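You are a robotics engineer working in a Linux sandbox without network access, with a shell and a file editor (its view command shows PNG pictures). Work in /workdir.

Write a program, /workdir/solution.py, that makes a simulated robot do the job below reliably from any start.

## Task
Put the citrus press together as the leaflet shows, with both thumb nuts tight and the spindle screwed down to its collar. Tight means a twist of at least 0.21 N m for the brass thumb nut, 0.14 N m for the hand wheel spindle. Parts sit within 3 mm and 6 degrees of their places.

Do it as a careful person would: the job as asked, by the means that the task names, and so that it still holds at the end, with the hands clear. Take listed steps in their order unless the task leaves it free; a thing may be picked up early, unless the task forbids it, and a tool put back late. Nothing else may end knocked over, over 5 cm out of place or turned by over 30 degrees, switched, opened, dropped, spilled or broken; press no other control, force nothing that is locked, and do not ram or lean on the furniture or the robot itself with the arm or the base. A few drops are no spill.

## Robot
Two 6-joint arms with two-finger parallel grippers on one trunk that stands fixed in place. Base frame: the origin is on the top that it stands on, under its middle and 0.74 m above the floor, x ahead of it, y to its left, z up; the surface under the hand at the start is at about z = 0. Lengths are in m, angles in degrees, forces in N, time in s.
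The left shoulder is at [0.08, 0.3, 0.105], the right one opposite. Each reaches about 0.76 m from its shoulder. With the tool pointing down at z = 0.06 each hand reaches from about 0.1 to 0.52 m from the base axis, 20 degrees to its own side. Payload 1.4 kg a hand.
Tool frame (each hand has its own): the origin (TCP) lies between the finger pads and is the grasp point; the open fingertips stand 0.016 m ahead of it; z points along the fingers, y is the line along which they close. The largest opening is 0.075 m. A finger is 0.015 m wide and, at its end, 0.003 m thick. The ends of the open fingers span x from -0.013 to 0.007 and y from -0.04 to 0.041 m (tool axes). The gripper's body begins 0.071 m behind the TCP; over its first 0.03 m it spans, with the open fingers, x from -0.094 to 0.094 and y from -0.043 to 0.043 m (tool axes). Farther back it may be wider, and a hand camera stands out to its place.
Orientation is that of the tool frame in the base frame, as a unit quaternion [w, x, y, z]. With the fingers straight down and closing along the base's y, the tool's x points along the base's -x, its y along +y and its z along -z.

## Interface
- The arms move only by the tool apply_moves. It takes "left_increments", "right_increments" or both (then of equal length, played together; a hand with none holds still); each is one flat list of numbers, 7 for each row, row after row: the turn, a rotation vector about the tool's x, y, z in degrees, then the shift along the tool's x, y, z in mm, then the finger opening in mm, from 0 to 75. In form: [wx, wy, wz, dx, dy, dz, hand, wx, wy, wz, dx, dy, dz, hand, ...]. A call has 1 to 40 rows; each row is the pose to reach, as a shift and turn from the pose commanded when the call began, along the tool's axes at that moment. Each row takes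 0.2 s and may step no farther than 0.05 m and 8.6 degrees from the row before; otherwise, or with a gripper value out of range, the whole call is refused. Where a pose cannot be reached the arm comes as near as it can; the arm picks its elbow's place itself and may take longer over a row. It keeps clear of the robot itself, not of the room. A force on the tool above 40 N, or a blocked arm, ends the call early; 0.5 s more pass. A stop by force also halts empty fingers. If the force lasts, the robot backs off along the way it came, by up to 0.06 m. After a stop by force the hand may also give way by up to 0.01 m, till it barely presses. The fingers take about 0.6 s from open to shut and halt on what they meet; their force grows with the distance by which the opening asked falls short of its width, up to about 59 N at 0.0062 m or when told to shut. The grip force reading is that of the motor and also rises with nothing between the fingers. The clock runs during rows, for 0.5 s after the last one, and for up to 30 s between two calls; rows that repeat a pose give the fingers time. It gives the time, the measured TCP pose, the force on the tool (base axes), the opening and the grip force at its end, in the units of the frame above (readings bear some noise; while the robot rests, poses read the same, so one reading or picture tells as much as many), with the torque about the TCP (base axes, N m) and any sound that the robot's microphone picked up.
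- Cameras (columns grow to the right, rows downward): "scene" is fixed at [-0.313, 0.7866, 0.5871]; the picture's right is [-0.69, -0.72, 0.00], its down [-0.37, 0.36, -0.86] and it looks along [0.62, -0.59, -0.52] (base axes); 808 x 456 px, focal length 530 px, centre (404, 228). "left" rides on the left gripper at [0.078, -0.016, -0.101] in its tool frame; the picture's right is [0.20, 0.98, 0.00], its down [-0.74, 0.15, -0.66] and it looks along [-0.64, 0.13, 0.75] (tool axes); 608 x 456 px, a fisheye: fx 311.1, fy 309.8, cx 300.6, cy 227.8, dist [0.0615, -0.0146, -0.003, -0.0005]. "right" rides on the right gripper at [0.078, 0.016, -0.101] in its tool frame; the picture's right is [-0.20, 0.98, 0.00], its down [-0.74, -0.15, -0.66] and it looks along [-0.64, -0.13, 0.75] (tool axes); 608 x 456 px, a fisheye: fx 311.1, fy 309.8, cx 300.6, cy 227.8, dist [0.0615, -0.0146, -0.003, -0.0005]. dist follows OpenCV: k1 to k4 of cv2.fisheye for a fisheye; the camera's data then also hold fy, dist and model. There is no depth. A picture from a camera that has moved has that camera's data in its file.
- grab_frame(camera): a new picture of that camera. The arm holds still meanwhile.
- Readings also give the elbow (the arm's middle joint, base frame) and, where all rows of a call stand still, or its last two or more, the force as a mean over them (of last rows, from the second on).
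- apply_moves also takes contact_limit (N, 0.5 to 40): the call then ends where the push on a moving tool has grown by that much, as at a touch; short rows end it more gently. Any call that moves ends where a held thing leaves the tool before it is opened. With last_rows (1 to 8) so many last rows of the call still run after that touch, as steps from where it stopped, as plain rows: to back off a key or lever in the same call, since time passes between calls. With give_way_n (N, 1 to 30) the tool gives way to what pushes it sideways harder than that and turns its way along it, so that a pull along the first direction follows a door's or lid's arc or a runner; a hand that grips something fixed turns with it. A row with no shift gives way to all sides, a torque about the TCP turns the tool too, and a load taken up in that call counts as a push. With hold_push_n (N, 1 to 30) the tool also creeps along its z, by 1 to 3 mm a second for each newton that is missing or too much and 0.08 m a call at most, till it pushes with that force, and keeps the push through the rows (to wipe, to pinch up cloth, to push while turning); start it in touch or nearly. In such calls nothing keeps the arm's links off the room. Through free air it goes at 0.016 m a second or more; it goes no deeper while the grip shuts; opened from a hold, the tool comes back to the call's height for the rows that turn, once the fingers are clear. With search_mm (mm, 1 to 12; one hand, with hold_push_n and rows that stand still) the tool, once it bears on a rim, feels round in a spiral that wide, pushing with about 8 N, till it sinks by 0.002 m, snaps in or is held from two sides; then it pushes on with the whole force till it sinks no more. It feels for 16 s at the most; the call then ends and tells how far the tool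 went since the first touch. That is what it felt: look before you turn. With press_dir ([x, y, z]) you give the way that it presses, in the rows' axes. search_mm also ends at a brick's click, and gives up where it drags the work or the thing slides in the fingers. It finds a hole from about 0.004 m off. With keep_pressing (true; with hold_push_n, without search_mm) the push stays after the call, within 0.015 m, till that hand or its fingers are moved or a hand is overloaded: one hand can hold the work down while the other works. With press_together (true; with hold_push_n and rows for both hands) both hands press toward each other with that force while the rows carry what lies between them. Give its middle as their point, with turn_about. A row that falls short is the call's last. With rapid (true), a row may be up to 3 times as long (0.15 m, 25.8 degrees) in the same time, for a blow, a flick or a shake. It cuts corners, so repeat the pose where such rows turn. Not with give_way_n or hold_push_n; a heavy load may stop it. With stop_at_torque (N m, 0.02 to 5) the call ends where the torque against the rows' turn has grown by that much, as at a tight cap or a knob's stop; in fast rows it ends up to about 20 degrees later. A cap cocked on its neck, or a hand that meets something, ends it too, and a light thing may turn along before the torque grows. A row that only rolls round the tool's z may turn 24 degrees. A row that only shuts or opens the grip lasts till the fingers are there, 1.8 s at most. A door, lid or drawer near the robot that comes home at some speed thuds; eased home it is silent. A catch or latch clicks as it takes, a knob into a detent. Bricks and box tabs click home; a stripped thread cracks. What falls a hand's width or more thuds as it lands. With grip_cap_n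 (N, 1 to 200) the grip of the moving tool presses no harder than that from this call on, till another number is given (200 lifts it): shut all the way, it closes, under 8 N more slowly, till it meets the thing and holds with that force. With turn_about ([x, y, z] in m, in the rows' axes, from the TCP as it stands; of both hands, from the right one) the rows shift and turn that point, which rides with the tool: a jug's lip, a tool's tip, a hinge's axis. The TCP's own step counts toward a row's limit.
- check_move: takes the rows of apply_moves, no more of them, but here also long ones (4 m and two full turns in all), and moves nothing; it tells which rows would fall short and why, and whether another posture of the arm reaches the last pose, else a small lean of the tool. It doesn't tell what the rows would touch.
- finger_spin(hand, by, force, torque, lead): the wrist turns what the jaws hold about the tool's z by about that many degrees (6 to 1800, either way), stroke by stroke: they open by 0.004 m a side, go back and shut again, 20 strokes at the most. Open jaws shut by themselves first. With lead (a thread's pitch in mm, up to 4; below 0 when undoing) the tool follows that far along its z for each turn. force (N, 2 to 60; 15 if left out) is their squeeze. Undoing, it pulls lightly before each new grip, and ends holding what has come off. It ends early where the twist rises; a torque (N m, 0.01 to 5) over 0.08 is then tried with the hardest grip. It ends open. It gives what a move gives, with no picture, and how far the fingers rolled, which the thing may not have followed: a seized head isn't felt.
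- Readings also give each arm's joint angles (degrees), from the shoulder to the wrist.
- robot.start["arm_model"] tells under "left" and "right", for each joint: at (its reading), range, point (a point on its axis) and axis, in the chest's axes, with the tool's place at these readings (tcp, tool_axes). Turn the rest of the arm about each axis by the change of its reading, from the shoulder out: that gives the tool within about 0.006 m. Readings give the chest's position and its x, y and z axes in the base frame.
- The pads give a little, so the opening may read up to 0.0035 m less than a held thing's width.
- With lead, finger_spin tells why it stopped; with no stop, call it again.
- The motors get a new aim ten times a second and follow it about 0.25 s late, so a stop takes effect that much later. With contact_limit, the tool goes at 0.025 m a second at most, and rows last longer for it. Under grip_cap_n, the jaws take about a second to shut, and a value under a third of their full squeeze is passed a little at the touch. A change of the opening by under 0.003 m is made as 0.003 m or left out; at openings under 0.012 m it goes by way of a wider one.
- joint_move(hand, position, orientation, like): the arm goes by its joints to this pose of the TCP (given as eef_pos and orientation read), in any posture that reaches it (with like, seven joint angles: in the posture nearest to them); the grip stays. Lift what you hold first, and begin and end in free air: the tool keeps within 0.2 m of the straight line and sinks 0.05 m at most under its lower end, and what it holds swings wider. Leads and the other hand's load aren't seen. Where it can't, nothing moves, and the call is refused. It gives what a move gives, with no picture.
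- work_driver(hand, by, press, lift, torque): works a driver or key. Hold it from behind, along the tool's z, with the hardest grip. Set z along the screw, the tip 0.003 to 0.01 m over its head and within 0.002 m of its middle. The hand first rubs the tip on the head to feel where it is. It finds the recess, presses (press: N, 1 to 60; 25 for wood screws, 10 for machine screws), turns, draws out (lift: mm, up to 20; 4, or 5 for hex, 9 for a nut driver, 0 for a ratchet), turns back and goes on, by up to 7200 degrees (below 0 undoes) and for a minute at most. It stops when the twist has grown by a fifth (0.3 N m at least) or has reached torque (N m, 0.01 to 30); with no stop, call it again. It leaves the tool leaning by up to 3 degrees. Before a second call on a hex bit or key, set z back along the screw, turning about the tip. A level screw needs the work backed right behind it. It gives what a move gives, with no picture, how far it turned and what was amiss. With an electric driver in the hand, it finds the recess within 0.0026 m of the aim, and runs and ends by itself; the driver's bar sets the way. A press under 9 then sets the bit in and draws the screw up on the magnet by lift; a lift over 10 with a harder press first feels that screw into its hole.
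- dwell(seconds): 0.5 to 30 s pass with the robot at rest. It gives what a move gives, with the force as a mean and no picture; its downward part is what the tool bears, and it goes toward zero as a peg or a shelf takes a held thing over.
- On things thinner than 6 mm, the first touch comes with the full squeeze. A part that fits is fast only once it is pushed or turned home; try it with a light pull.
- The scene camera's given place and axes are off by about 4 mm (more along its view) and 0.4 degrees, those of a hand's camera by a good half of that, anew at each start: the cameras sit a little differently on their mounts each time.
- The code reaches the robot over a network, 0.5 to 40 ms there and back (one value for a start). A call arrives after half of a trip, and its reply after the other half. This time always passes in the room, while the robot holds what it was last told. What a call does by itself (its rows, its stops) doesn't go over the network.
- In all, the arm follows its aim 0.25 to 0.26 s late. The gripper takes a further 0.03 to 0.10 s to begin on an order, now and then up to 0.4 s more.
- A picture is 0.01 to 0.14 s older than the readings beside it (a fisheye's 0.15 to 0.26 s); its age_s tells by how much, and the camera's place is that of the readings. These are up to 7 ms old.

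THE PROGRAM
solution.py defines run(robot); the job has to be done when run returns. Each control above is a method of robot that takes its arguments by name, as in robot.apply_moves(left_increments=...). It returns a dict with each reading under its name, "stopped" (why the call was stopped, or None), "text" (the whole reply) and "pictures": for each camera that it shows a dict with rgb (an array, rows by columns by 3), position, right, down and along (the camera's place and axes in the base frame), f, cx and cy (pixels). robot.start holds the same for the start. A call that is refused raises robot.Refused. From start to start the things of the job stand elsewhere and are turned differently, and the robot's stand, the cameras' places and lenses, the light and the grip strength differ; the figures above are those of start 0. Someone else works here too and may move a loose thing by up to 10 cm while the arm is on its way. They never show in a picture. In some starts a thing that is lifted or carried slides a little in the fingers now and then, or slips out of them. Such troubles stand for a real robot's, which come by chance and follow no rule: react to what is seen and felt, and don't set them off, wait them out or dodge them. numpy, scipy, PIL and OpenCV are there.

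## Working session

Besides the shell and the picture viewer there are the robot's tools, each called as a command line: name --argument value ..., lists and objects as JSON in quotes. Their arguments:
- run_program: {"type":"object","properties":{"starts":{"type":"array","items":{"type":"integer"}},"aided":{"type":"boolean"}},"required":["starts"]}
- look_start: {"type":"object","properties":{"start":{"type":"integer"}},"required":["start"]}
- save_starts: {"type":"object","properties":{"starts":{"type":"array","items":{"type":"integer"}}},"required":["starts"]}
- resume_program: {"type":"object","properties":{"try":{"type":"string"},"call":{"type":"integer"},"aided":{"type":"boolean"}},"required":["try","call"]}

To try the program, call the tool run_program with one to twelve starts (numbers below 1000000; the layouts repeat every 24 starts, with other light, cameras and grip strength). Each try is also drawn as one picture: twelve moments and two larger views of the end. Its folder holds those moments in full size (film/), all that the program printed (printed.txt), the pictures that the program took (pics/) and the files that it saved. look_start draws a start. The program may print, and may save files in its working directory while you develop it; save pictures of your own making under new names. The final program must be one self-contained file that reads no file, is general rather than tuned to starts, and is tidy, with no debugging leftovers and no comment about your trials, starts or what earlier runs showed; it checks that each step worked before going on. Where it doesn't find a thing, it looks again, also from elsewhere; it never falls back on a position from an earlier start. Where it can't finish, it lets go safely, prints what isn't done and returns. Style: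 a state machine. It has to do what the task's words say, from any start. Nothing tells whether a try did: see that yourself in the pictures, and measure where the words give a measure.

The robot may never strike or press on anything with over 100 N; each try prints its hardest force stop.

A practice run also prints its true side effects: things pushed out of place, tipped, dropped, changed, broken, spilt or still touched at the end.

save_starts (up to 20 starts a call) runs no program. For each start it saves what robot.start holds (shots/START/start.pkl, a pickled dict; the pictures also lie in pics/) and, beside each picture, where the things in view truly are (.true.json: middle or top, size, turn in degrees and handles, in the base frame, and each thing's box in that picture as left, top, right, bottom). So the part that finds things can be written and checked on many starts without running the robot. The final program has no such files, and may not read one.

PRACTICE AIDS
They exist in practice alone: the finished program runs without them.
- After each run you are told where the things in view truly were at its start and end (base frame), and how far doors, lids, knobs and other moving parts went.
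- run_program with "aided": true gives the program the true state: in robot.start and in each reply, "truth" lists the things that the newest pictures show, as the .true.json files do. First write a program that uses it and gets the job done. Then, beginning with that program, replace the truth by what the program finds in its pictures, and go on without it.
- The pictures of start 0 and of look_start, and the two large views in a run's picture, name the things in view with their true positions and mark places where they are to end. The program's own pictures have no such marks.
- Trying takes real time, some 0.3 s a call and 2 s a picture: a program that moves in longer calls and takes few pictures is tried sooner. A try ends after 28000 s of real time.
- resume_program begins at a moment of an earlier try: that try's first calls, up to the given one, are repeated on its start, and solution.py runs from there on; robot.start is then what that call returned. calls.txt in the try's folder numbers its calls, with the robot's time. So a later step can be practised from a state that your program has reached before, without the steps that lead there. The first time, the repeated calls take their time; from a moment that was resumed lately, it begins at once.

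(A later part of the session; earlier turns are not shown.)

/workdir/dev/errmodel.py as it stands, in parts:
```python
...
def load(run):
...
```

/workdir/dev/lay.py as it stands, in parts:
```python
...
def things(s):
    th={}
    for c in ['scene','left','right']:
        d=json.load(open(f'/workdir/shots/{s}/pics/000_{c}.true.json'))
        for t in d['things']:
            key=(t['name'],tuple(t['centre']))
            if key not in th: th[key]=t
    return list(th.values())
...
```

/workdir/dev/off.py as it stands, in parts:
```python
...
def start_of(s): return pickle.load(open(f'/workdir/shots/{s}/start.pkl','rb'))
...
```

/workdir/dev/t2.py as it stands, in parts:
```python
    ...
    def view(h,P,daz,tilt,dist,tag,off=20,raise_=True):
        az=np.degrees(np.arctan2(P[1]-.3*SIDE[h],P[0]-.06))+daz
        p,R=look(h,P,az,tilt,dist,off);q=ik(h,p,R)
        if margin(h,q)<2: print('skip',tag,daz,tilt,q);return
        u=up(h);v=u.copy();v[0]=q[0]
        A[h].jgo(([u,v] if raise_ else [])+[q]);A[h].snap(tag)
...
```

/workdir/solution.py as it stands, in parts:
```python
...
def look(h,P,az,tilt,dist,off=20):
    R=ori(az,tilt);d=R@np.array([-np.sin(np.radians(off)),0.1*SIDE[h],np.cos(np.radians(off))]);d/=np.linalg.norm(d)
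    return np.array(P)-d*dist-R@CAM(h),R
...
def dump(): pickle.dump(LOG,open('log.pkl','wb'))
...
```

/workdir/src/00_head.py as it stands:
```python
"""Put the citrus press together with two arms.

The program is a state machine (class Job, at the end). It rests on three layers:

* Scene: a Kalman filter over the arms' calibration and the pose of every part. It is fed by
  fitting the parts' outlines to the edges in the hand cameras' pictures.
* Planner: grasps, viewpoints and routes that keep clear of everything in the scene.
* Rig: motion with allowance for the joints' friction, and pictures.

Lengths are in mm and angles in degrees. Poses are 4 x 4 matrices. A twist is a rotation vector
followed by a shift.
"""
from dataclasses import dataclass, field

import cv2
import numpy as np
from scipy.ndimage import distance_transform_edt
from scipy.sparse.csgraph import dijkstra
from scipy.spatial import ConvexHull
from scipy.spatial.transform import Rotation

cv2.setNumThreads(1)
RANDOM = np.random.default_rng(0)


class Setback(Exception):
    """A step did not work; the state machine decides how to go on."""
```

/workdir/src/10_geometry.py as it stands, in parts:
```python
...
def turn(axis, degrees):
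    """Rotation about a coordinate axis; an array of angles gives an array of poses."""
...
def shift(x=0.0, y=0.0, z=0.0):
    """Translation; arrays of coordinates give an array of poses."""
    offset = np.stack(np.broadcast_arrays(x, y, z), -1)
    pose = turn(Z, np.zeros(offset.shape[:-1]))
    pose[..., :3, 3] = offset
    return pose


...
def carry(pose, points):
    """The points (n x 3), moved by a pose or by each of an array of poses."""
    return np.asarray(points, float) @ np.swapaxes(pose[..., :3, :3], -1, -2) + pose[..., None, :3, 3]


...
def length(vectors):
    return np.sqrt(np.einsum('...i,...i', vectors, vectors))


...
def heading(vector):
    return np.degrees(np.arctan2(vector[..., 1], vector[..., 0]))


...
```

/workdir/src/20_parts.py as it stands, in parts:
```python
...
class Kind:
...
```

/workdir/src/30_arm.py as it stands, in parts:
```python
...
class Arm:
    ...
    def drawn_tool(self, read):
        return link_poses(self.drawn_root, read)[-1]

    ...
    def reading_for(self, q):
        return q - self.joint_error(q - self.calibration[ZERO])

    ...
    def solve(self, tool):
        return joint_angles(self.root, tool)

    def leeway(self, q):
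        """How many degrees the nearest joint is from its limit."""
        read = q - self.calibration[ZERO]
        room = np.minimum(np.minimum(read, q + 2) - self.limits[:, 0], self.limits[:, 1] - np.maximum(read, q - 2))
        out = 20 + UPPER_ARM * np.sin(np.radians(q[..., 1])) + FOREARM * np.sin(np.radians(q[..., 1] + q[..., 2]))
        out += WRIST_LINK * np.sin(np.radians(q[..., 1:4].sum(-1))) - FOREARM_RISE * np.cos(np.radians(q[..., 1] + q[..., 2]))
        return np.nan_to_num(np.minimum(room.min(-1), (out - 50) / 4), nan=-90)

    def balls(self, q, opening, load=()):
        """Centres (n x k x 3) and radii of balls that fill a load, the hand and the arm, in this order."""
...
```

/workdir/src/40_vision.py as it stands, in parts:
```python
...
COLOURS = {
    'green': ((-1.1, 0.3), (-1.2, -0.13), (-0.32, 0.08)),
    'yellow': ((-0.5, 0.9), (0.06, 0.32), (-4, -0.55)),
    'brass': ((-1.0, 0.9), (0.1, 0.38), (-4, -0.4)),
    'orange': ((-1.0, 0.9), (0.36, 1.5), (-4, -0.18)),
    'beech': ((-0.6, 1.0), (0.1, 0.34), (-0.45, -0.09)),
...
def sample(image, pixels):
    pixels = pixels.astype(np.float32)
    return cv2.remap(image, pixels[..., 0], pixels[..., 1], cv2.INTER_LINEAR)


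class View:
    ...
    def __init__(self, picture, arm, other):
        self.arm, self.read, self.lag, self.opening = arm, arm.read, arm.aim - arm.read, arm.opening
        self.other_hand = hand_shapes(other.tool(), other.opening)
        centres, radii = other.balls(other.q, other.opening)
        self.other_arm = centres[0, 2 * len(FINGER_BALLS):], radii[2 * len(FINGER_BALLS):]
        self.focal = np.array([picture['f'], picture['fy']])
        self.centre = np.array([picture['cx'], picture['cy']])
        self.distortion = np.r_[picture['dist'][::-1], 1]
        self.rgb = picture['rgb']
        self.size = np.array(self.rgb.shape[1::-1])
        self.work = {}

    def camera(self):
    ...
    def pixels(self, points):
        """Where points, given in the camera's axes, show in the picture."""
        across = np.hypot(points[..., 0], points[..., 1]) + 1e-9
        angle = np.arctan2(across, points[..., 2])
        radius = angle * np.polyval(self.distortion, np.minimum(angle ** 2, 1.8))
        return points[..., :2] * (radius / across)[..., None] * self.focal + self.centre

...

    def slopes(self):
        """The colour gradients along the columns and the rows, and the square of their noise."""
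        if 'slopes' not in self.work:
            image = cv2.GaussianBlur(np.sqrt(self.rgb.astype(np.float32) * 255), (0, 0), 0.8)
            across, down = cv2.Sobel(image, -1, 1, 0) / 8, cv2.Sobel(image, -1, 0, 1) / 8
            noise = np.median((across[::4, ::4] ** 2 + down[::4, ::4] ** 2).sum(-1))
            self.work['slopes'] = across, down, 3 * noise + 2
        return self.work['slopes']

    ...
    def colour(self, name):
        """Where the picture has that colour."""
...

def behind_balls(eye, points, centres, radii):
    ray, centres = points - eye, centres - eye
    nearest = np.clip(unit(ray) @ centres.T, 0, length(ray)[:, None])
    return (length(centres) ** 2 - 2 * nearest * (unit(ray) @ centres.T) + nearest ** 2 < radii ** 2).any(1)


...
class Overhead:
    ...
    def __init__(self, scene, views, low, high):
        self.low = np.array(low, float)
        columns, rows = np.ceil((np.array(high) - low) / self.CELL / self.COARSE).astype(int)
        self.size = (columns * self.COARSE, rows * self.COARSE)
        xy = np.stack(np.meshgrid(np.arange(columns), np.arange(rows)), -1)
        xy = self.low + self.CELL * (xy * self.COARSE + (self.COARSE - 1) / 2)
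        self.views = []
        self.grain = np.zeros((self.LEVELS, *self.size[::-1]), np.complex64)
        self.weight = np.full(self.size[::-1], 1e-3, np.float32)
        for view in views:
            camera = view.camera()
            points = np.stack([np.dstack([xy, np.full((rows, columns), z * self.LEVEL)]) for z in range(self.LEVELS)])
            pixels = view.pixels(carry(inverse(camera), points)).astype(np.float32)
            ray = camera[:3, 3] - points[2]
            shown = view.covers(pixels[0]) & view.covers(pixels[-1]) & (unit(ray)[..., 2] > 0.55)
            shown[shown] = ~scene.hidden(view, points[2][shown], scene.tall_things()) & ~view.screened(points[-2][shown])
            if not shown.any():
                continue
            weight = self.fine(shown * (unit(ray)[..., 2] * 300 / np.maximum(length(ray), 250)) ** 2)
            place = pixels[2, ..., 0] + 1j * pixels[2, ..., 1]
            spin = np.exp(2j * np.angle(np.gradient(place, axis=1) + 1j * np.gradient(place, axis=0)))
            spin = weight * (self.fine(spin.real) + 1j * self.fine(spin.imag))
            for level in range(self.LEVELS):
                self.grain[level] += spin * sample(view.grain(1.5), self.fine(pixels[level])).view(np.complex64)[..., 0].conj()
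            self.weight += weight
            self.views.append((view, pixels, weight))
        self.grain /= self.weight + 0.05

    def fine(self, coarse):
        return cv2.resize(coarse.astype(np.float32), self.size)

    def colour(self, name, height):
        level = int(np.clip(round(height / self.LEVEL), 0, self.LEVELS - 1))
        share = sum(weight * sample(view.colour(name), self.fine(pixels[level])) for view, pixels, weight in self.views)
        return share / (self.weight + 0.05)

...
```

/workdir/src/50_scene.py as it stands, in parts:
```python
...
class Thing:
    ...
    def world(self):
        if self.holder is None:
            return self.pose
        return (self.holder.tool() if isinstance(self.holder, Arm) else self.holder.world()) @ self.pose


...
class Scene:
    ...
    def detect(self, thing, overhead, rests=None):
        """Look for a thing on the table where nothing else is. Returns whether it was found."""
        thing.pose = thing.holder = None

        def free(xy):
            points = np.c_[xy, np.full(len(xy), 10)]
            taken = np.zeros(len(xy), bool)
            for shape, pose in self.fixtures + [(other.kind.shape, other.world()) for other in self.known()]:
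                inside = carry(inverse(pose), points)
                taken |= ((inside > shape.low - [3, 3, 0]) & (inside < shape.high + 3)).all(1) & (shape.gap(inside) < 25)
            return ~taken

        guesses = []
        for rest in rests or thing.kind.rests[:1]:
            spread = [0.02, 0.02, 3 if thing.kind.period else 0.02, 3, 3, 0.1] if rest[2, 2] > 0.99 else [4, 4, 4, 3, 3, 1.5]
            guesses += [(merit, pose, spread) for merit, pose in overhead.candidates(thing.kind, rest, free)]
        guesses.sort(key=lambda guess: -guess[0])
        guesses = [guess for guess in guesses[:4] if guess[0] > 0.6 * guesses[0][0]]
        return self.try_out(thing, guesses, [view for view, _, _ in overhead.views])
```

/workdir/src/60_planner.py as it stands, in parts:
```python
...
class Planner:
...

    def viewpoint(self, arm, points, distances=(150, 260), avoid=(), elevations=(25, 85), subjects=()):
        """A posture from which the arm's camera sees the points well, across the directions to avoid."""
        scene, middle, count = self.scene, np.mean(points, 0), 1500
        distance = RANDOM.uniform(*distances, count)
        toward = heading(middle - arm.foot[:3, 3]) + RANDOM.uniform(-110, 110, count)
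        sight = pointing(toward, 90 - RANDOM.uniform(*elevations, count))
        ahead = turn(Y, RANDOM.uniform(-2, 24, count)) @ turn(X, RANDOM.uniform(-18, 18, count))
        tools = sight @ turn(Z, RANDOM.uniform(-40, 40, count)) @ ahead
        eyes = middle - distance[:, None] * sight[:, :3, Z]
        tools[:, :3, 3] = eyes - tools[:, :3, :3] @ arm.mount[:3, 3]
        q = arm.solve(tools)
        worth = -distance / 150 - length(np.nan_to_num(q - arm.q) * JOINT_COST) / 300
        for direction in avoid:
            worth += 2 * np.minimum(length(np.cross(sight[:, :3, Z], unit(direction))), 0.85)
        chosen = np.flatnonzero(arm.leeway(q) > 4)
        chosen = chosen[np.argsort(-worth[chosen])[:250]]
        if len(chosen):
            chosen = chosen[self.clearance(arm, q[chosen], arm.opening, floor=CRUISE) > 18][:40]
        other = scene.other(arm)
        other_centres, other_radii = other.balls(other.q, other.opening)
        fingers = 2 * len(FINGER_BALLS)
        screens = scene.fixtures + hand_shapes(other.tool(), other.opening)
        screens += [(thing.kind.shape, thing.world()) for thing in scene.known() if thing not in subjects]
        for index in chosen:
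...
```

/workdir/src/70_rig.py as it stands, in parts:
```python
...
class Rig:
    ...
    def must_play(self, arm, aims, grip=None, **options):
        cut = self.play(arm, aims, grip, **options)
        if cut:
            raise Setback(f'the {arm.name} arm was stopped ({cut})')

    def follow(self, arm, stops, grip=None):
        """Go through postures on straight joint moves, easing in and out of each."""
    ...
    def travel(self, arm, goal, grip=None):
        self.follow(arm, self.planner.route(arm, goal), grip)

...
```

```bash
cd /workdir; python3 - <<'E'
import re
p='src/40_vision.py';s=open(p).read()
a=s.index("    def slopes(self):");b=s.index("def behind_balls")
s=s[:a]+'''    @lru_cache(5)
    def slopes(self):
        """The colour gradients along the columns and the rows, and the square of their noise."""
        image = cv2.GaussianBlur(np.sqrt(self.rgb.astype(np.float32) * 255), (0, 0), 0.8)
        across, down = cv2.Sobel(image, -1, 1, 0) / 8, cv2.Sobel(image, -1, 0, 1) / 8
        return across, down, 3 * np.median((across[::4, ::4] ** 2 + down[::4, ::4] ** 2).sum(-1)) + 2

    @lru_cache(12)
    def grain(self, blur):
        """For each pixel the cosine and sine of twice the edge normal's angle, scaled by its clarity."""
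        if blur:
            return cv2.GaussianBlur(self.grain(0), (0, 0), blur)
        across, down, noise = self.slopes()
        uu, vv, uv = (np.einsum('ijk,ijk->ij', a, b) for a, b in ((across, across), (down, down), (across, down)))
        return np.dstack([uu - vv, 2 * uv]) / (uu + vv + 3 * np.float32(noise))[..., None]

    def colours(self, table):
        """For each pixel a bit for each of the COLOURS that it has, given some pixels of the table."""
        red, green, blue = cv2.split(np.log(cv2.GaussianBlur(self.rgb.astype(np.float32), (0, 0), 1) + 4))
        tones = np.dstack([green, red - green, blue - green])
        tones -= np.median(tones[table[:, 1].astype(int), table[:, 0].astype(int)], 0)
        return sum(cv2.inRange(tones, *np.array(ranges).T) & 1 << bit for bit, ranges in enumerate(COLOURS.values()))


'''+s[b:]
s=s.replace("        self.work = {}\n","",1)
s=s.replace("self.views.append((view, pixels, weight))","self.views.append(view)\n            self.layers.append((view.colours(pixels[0][shown]), pixels, weight.astype(np.float16)))")
s=s.replace("        self.views = []\n","        self.views, self.layers = [], []\n")
s=s.replace("        share = sum(weight * sample(view.colour(name), self.fine(pixels[level])) for view, pixels, weight in self.views)",
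"        bit = list(COLOURS).index(name)\n        share = sum(weight * sample(np.float32(colours >> bit & 1), self.fine(pixels[level]))\n                    for colours, pixels, weight in self.layers)")
open(p,'w').write(s)
p='src/00_head.py';s=open(p).read()
s=s.replace("from dataclasses import dataclass, field\n","from dataclasses import dataclass, field\nfrom functools import lru_cache\n")
open(p,'w').write(s)
p='src/50_scene.py';s=open(p).read()
s=s.replace("[view for view, _, _ in overhead.views]","overhead.views")
open(p,'w').write(s)
E
cat > build.sh <<'E'
#!/bin/bash
# ./build.sh            -> final solution.py
# ./build.sh dev [test] -> solution.py with logging hooks (and a test file)
cd /workdir
cat src/*.py > solution.py
if [ "$1" = dev ]; then cat dev/hooks.py $2 >> solution.py; fi
python3 -m py_compile solution.py && wc -l solution.py
E
chmod +x build.sh
cat > dev/hooks.py <<'E'


# ===== DEV HOOKS =====
import pickle, io, time, os, sys, zlib, traceback
np.set_printoptions(precision=2, linewidth=200, suppress=True)
_G = globals()
def _named():
    out = {}
    for k, v in _G.items():
        if isinstance(v, (Kind, Shape)) or (isinstance(v, type) and v.__module__ == Kind.__module__): out[id(v)] = k
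    return out
class _P(pickle.Pickler):
    def __init__(s, f): super().__init__(f); s.named = _named()
    def persistent_id(s, o):
        if isinstance(o, _Robot): return 'robot'
        if isinstance(o, type): return None
        return s.named.get(id(o))
    def reducer_override(s, o):
        if isinstance(o, type) and id(o) in s.named: return eval, (s.named[id(o)], _Glob())
        return NotImplemented
class _Glob: pass
def _dumps(o):
    f = io.BytesIO(); named = _named()
    class P(pickle.Pickler):
        def persistent_id(s, x):
            if isinstance(x, _Robot): return 'robot'
            return named.get(id(x))
        def reducer_override(s, x):
            if not isinstance(x, type) and id(type(x)) in named and hasattr(x, '__dict__') and not isinstance(x, BaseException):
                d = dict(x.__dict__)
                if isinstance(x, View): d['rgb'] = cv2.imencode('.png', x.rgb)[1] if _KEEP_RGB[0] else None
                if isinstance(x, Scene): d.pop('fixtures')
                return object.__new__, (type(x),), d
            return NotImplemented
    P(f, 4).dump(o)
    return f.getvalue()
_KEEP_RGB = [True]
def _loads(b, robot=None):
    class U(pickle.Unpickler):
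        def persistent_load(s, k): return robot if k == 'robot' else _G[k]
    return U(io.BytesIO(b)).load()
class _Robot:
    def __init__(s, r, calls=0): s.r = r; s.start = r.start; s.Refused = r.Refused; s.calls = calls; s.last = r.start; s.truth = r.start.get('truth'); s.t = r.start.get('time_s', 0)
    def __getattr__(s, n):
        def f(**k):
            s.calls += 1
            rep = getattr(s.r, n)(**k)
            if n != 'grab_frame': s.last = rep
            if rep.get('truth'): s.truth = rep['truth']
            s.t = rep.get('time_s', s.t)
            _log(('call', s.calls, n, k, {a: b for a, b in rep.items() if a not in ('pictures', 'text', 'truth')}, rep['text'] if rep.get('stopped') or 'sound' in str(list(rep)) else None))
            return rep
        return f
def _log(e):
    with open('log.pkl', 'ab') as f: pickle.dump(e, f)
def dbg(*a):
    with open('dbg.txt', 'a') as f: print(f'[{_R[0].calls} {_R[0].t:.0f}s]' if _R[0] else '', *a, file=f)
_R = [None]
_look = Rig.look
def _look_logged(self, arm):
    v = _look(self, arm); v.call = self.robot.calls
    _KEEP_RGB[0] = True
    _log(('view', self.robot.calls, zlib.compress(_dumps((self.scene, v)), 1), self.robot.truth))
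    return v
Rig.look = _look_logged
E
cat > src/80_survey.py <<'E'
# ---------------------------------------------------------------------------------------------
# Looking round
# ---------------------------------------------------------------------------------------------
# Postures of the left arm, high over the table, whose pictures together with the mirrored ones
# of the right arm cover all that is within reach.
ROUND = np.array([(-58, 11, 72, 54, -52, -68), (-55, -29, 90, 77, -22, -65), (1, 18, 48, 70, -25, -58),
                  (4, -1, 74, 69, -30, -64), (12, -28, 88, 76, -44, -67), (34, -17, 81, 71, -21, -66),
                  (61, -37, 95, 76, -43, -69), (65, 6, 64, 73, -34, -59)], float)
PARKED = HIGH + [55, 0, 0, 0, 0, 0]
TABLE = ((-200, -720), (780, 720))


def mirrored(arm, q):
    return q * [arm.side, 1, 1, 1, arm.side, arm.side]
E
cat > dev/t8.py <<'E'

def rise(rig, arm):
    tool = arm.tool(); az = heading(tool[:3, 3] - arm.foot[:3, 3]); stops = []
    tilts = np.arange(0, 50.)
    for z in np.arange(tool[2, 3] + 25, 330, 25):
        tools = turn(Z, az) @ turn(Y, -tilts) @ turn(Z, -az) @ tool
        tools[:, :3, 3] = [*tool[:2, 3], z]
        q = arm.solve(tools); stops.append(q[np.argmax(arm.leeway(q) > 2)])
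    rig.must_play(arm, arm.reading_for(np.array(stops)))

def run(robot):
    robot = _R[0] = _Robot(robot)
    scene = Scene(robot.start); planner = Planner(scene); rig = Rig(robot, scene, planner)
    _log(('start', {k: v for k, v in robot.start.items()}))
    for arm in scene.arms:
        rise(rig, arm)
    rig.follow(scene.arms[1], [mirrored(scene.arms[1], PARKED)])
    for arm in scene.arms:
        extra = np.array([(-40, -10, 75, 70, 20, 55), (-75, -15, 80, 65, 35, 20), (-25, -30, 95, 45, -15, 0), (-20, 5, 60, 60, -45, 70)], float)
        for q in np.vstack([ROUND[::-1], extra]) if arm.side < 0 else np.vstack([extra[::-1], ROUND]):
            rig.follow(arm, [mirrored(arm, q)]); rig.look(arm)
        rig.follow(arm, [mirrored(arm, PARKED)])
    print('ok', robot.t)
E
cat > /tmp/c.py <<'E'
exec(open('/workdir/dev/off.py').read())
st=start_of(0);sc=Scene(st);L,R=sc.arms
extra = np.array([(-40, -10, 75, 70, 20, 55), (-75, -15, 80, 65, 35, 20), (-25, -30, 95, 45, -15, 0), (-20, 5, 60, 60, -45, 70)], float)
Q=np.vstack([extra[::-1],ROUND,PARKED])
for a,b in zip(Q,Q[1:]):
    c,r=L.balls(np.linspace(a,b,20),75);cam=L.tool(a)@L.mount;p=cam[:3,3]-cam[:3,2]*cam[2,3]/cam[2,2]
    print(a,(c[...,2]-r)[:,:45].min(1)[[0]],(c[...,2]-r)[:,:45].min().round(),cam[:3,3].round(),p.round())
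E
python3 /tmp/c.py
```

```text
[-20.   5.  60.  60. -45.  70.] [347.72] 308.0 [409. 203. 370.] [ 461. 1972.   -0.]
[-25. -30.  95.  45. -15.   0.] [308.45] 307.0 [192. 198. 333.] [-565.  620.    0.]
[-75. -15.  80.  65.  35.  20.] [321.83] 313.0 [151. 162. 353.] [-2504.  3844.     0.]
[-40. -10.  75.  70.  20.  55.] [313.12] 266.0 [264. 262. 391.] [1204. -847.    0.]
[-58.  11.  72.  54. -52. -68.] [288.13] 288.0 [105. -20. 419.] [ 267. -512.    0.]
[-55. -29.  90.  77. -22. -65.] [294.06] 294.0 [  7. 132. 414.] [ 496. -171.    0.]
[  1.  18.  48.  70. -25. -58.] [307.77] 293.0 [380. 176. 419.] [1061.  387.    0.]
[  4.  -1.  74.  69. -30. -64.] [292.59] 293.0 [309. 183. 421.] [775. 329.   0.]
[ 12. -28.  88.  76. -44. -67.] [339.02] 315.0 [160. 189. 464.] [758. 268.   0.]
[ 34. -17.  81.  71. -21. -66.] [315.34] 315.0 [276. 289. 432.] [630. 834.   0.]
[ 61. -37.  95.  76. -43. -69.] [325.93] 302.0 [191. 277. 450.] [508. 775.   0.]
[ 65.   6.  64.  73. -34. -59.] [302.42] 299.0 [280. 479. 430.] [446. 966.   0.]
```

```bash
cd /workdir; python3 - <<'E'
p='src/60_planner.py';s=open(p).read()
s=s.replace("elevations=(25, 85), subjects=()):","elevations=(25, 85), subjects=(), unlike=()):")
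s=s.replace("        chosen = np.flatnonzero(arm.leeway(q) > 4)\n","        if len(unlike):\n            worth += length(np.nan_to_num(q[:, None] - unlike)).min(1) / 20\n        chosen = np.flatnonzero(arm.leeway(q) > 4)\n")
open(p,'w').write(s)
p='dev/t8.py';s=open(p).read()
a=s.index("    for arm in scene.arms:\n        extra")
s=s[:a]+'''    seen = {}
    for arm in scene.arms:
        seen[arm] = [mirrored(arm, q) for q in ROUND]
        for q in seen[arm]:
            rig.follow(arm, [q]); rig.look(arm)
        rig.follow(arm, [mirrored(arm, PARKED)])
    T = {e[0]: e for e in []}
    truths = []
    with open('log.pkl', 'rb') as f:
        while True:
            try: e = pickle.load(f)
            except EOFError: break
            if e[0] == 'view': truths += e[3]
    for name, th in (('press base', scene.base), ('leaflet', scene.things[1]), ('beech peg board', scene.things[2])):
        t = [t for t in truths + robot.start['truth'] if t['name'] == name][0]
        scene.put(th, shift(*np.array(t['centre'][:2]) * 1000) @ turn(Z, t['yaw']), None, [0, 0, 1, 1, 1, 0])
    for arm in scene.arms:
        for k in range(4):
            pts = carry(scene.base.world(), [(x, y, 16) for x in (-90, 90) for y in (-55, 55)] + [(POST, 0, 130), (-POST, 0, 130)])
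            q = planner.viewpoint(arm, pts, (290, 420), elevations=(30, 80), subjects=[scene.base], unlike=np.array(seen[arm]))
            print(arm.name, q)
            if q is None: continue
            seen[arm].append(q); rig.travel(arm, q); rig.look(arm)
        rig.travel(arm, mirrored(arm, PARKED))
    print('ok', robot.t)
'''
open(p,'w').write(s)
E
cat > dev/fake.py <<'E'
"""a kinematic fake robot for catching plain errors"""
import pickle,numpy as np,sys,os
def fake(G,s):
    st=pickle.load(open(f'/workdir/shots/{s}/start.pkl','rb'))
    sys.path.insert(0,'/workdir/dev');os.chdir('/workdir');from lay import things
    st['truth']=things(s);os.makedirs('/tmp/fk',exist_ok=True);os.chdir('/tmp/fk');os.system('rm -f /tmp/fk/*')
    class F:
        class Refused(Exception):pass
        start=st
        def __init__(s):
            s.sc=G['Scene'](st);s.rep={k:v for k,v in st.items() if k!='pictures'}
        def apply_moves(s,**k):
            for a in s.sc.arms:
                r=k.get(a.name+'_increments')
                if r is None: continue
                r=np.reshape(r,(-1,7));assert len(r)<=40
                P=G['twisted'](np.vstack([np.zeros(6),r[:,:6]]));d=G['twist_of'](G['inverse'](P[:-1])@P[1:]);assert G['length'](d[:,:3]).max()<8.6 and G['length'](d[:,3:]).max()<50,d
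                T=a.drawn_tool(a.read)@P[-1];q=a.read=G['joint_angles'](a.drawn_root,T)
                s.rep[a.name+'_joint angles']=[-a.side*q[0],q[1],0,q[2],q[3],90+a.side*q[4],-a.side*q[5]];s.rep[a.name+'_eef_pos']=T[:3,3]/1000;s.rep[a.name+'_opening']=r[-1,6]/1000
                s.rep['time_s']+=.5+.2*len(r)
            return dict(s.rep)
        def grab_frame(s,camera): return {'pictures':st['pictures'],'text':''}
    return F()
if __name__=='__main__':
    G={'__name__':'sol'};import types;m=types.ModuleType('sol');sys.modules['sol']=m;exec(compile(open('/workdir/solution.py').read(),'solution.py','exec'),m.__dict__)
    for s in sys.argv[1:]: m.run(fake(m.__dict__,int(s)))
E
./build.sh dev dev/t8.py && time python3 dev/fake.py 0 5
```

```text
1293 solution.py
left [-31.93 -11.84  87.63  75.97 -20.51  87.78]
left [-82.99 -32.49 117.54  51.25  26.42   1.16]
left [-85.2  -40.03 121.98  68.56  53.17 -84.03]
left [ -1.12 -25.61 118.2   57.03 -55.59  19.14]
right [   1.     -8.23   92.97   75.36   57.74 -103.78]
right [ 62.26  20.15  59.9   83.47 -14.68 -60.42]
right [ 36.94 -21.6  109.25  44.43  24.19 -21.48]
right [ 94.41 -21.81 102.91  71.06 -53.51  17.05]
ok 88.90000000000002
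left [ -8.98  13.8   72.98  76.25 -39.58 106.23]
left [-49.2   -5.66 104.3   33.9   26.99  19.53]
left [-59.93  15.49  74.03  78.13  55.34 -88.68]
left [-57.79  31.67  47.25  74.16  42.02 -14.01]
right [ 15.01  27.34  59.32  82.37  55.32 -87.26]
right [ 38.03  -6.56 113.28  13.68  -5.15 -39.27]
right [ 63.03  41.2   45.98  71.42 -46.71 108.75]
right [ 46.57  24.1   59.65  66.2  -29.09  -8.54]
ok 94.30000000000003
real	0m2.769s
user	0m2.843s
sys	0m0.108s
```

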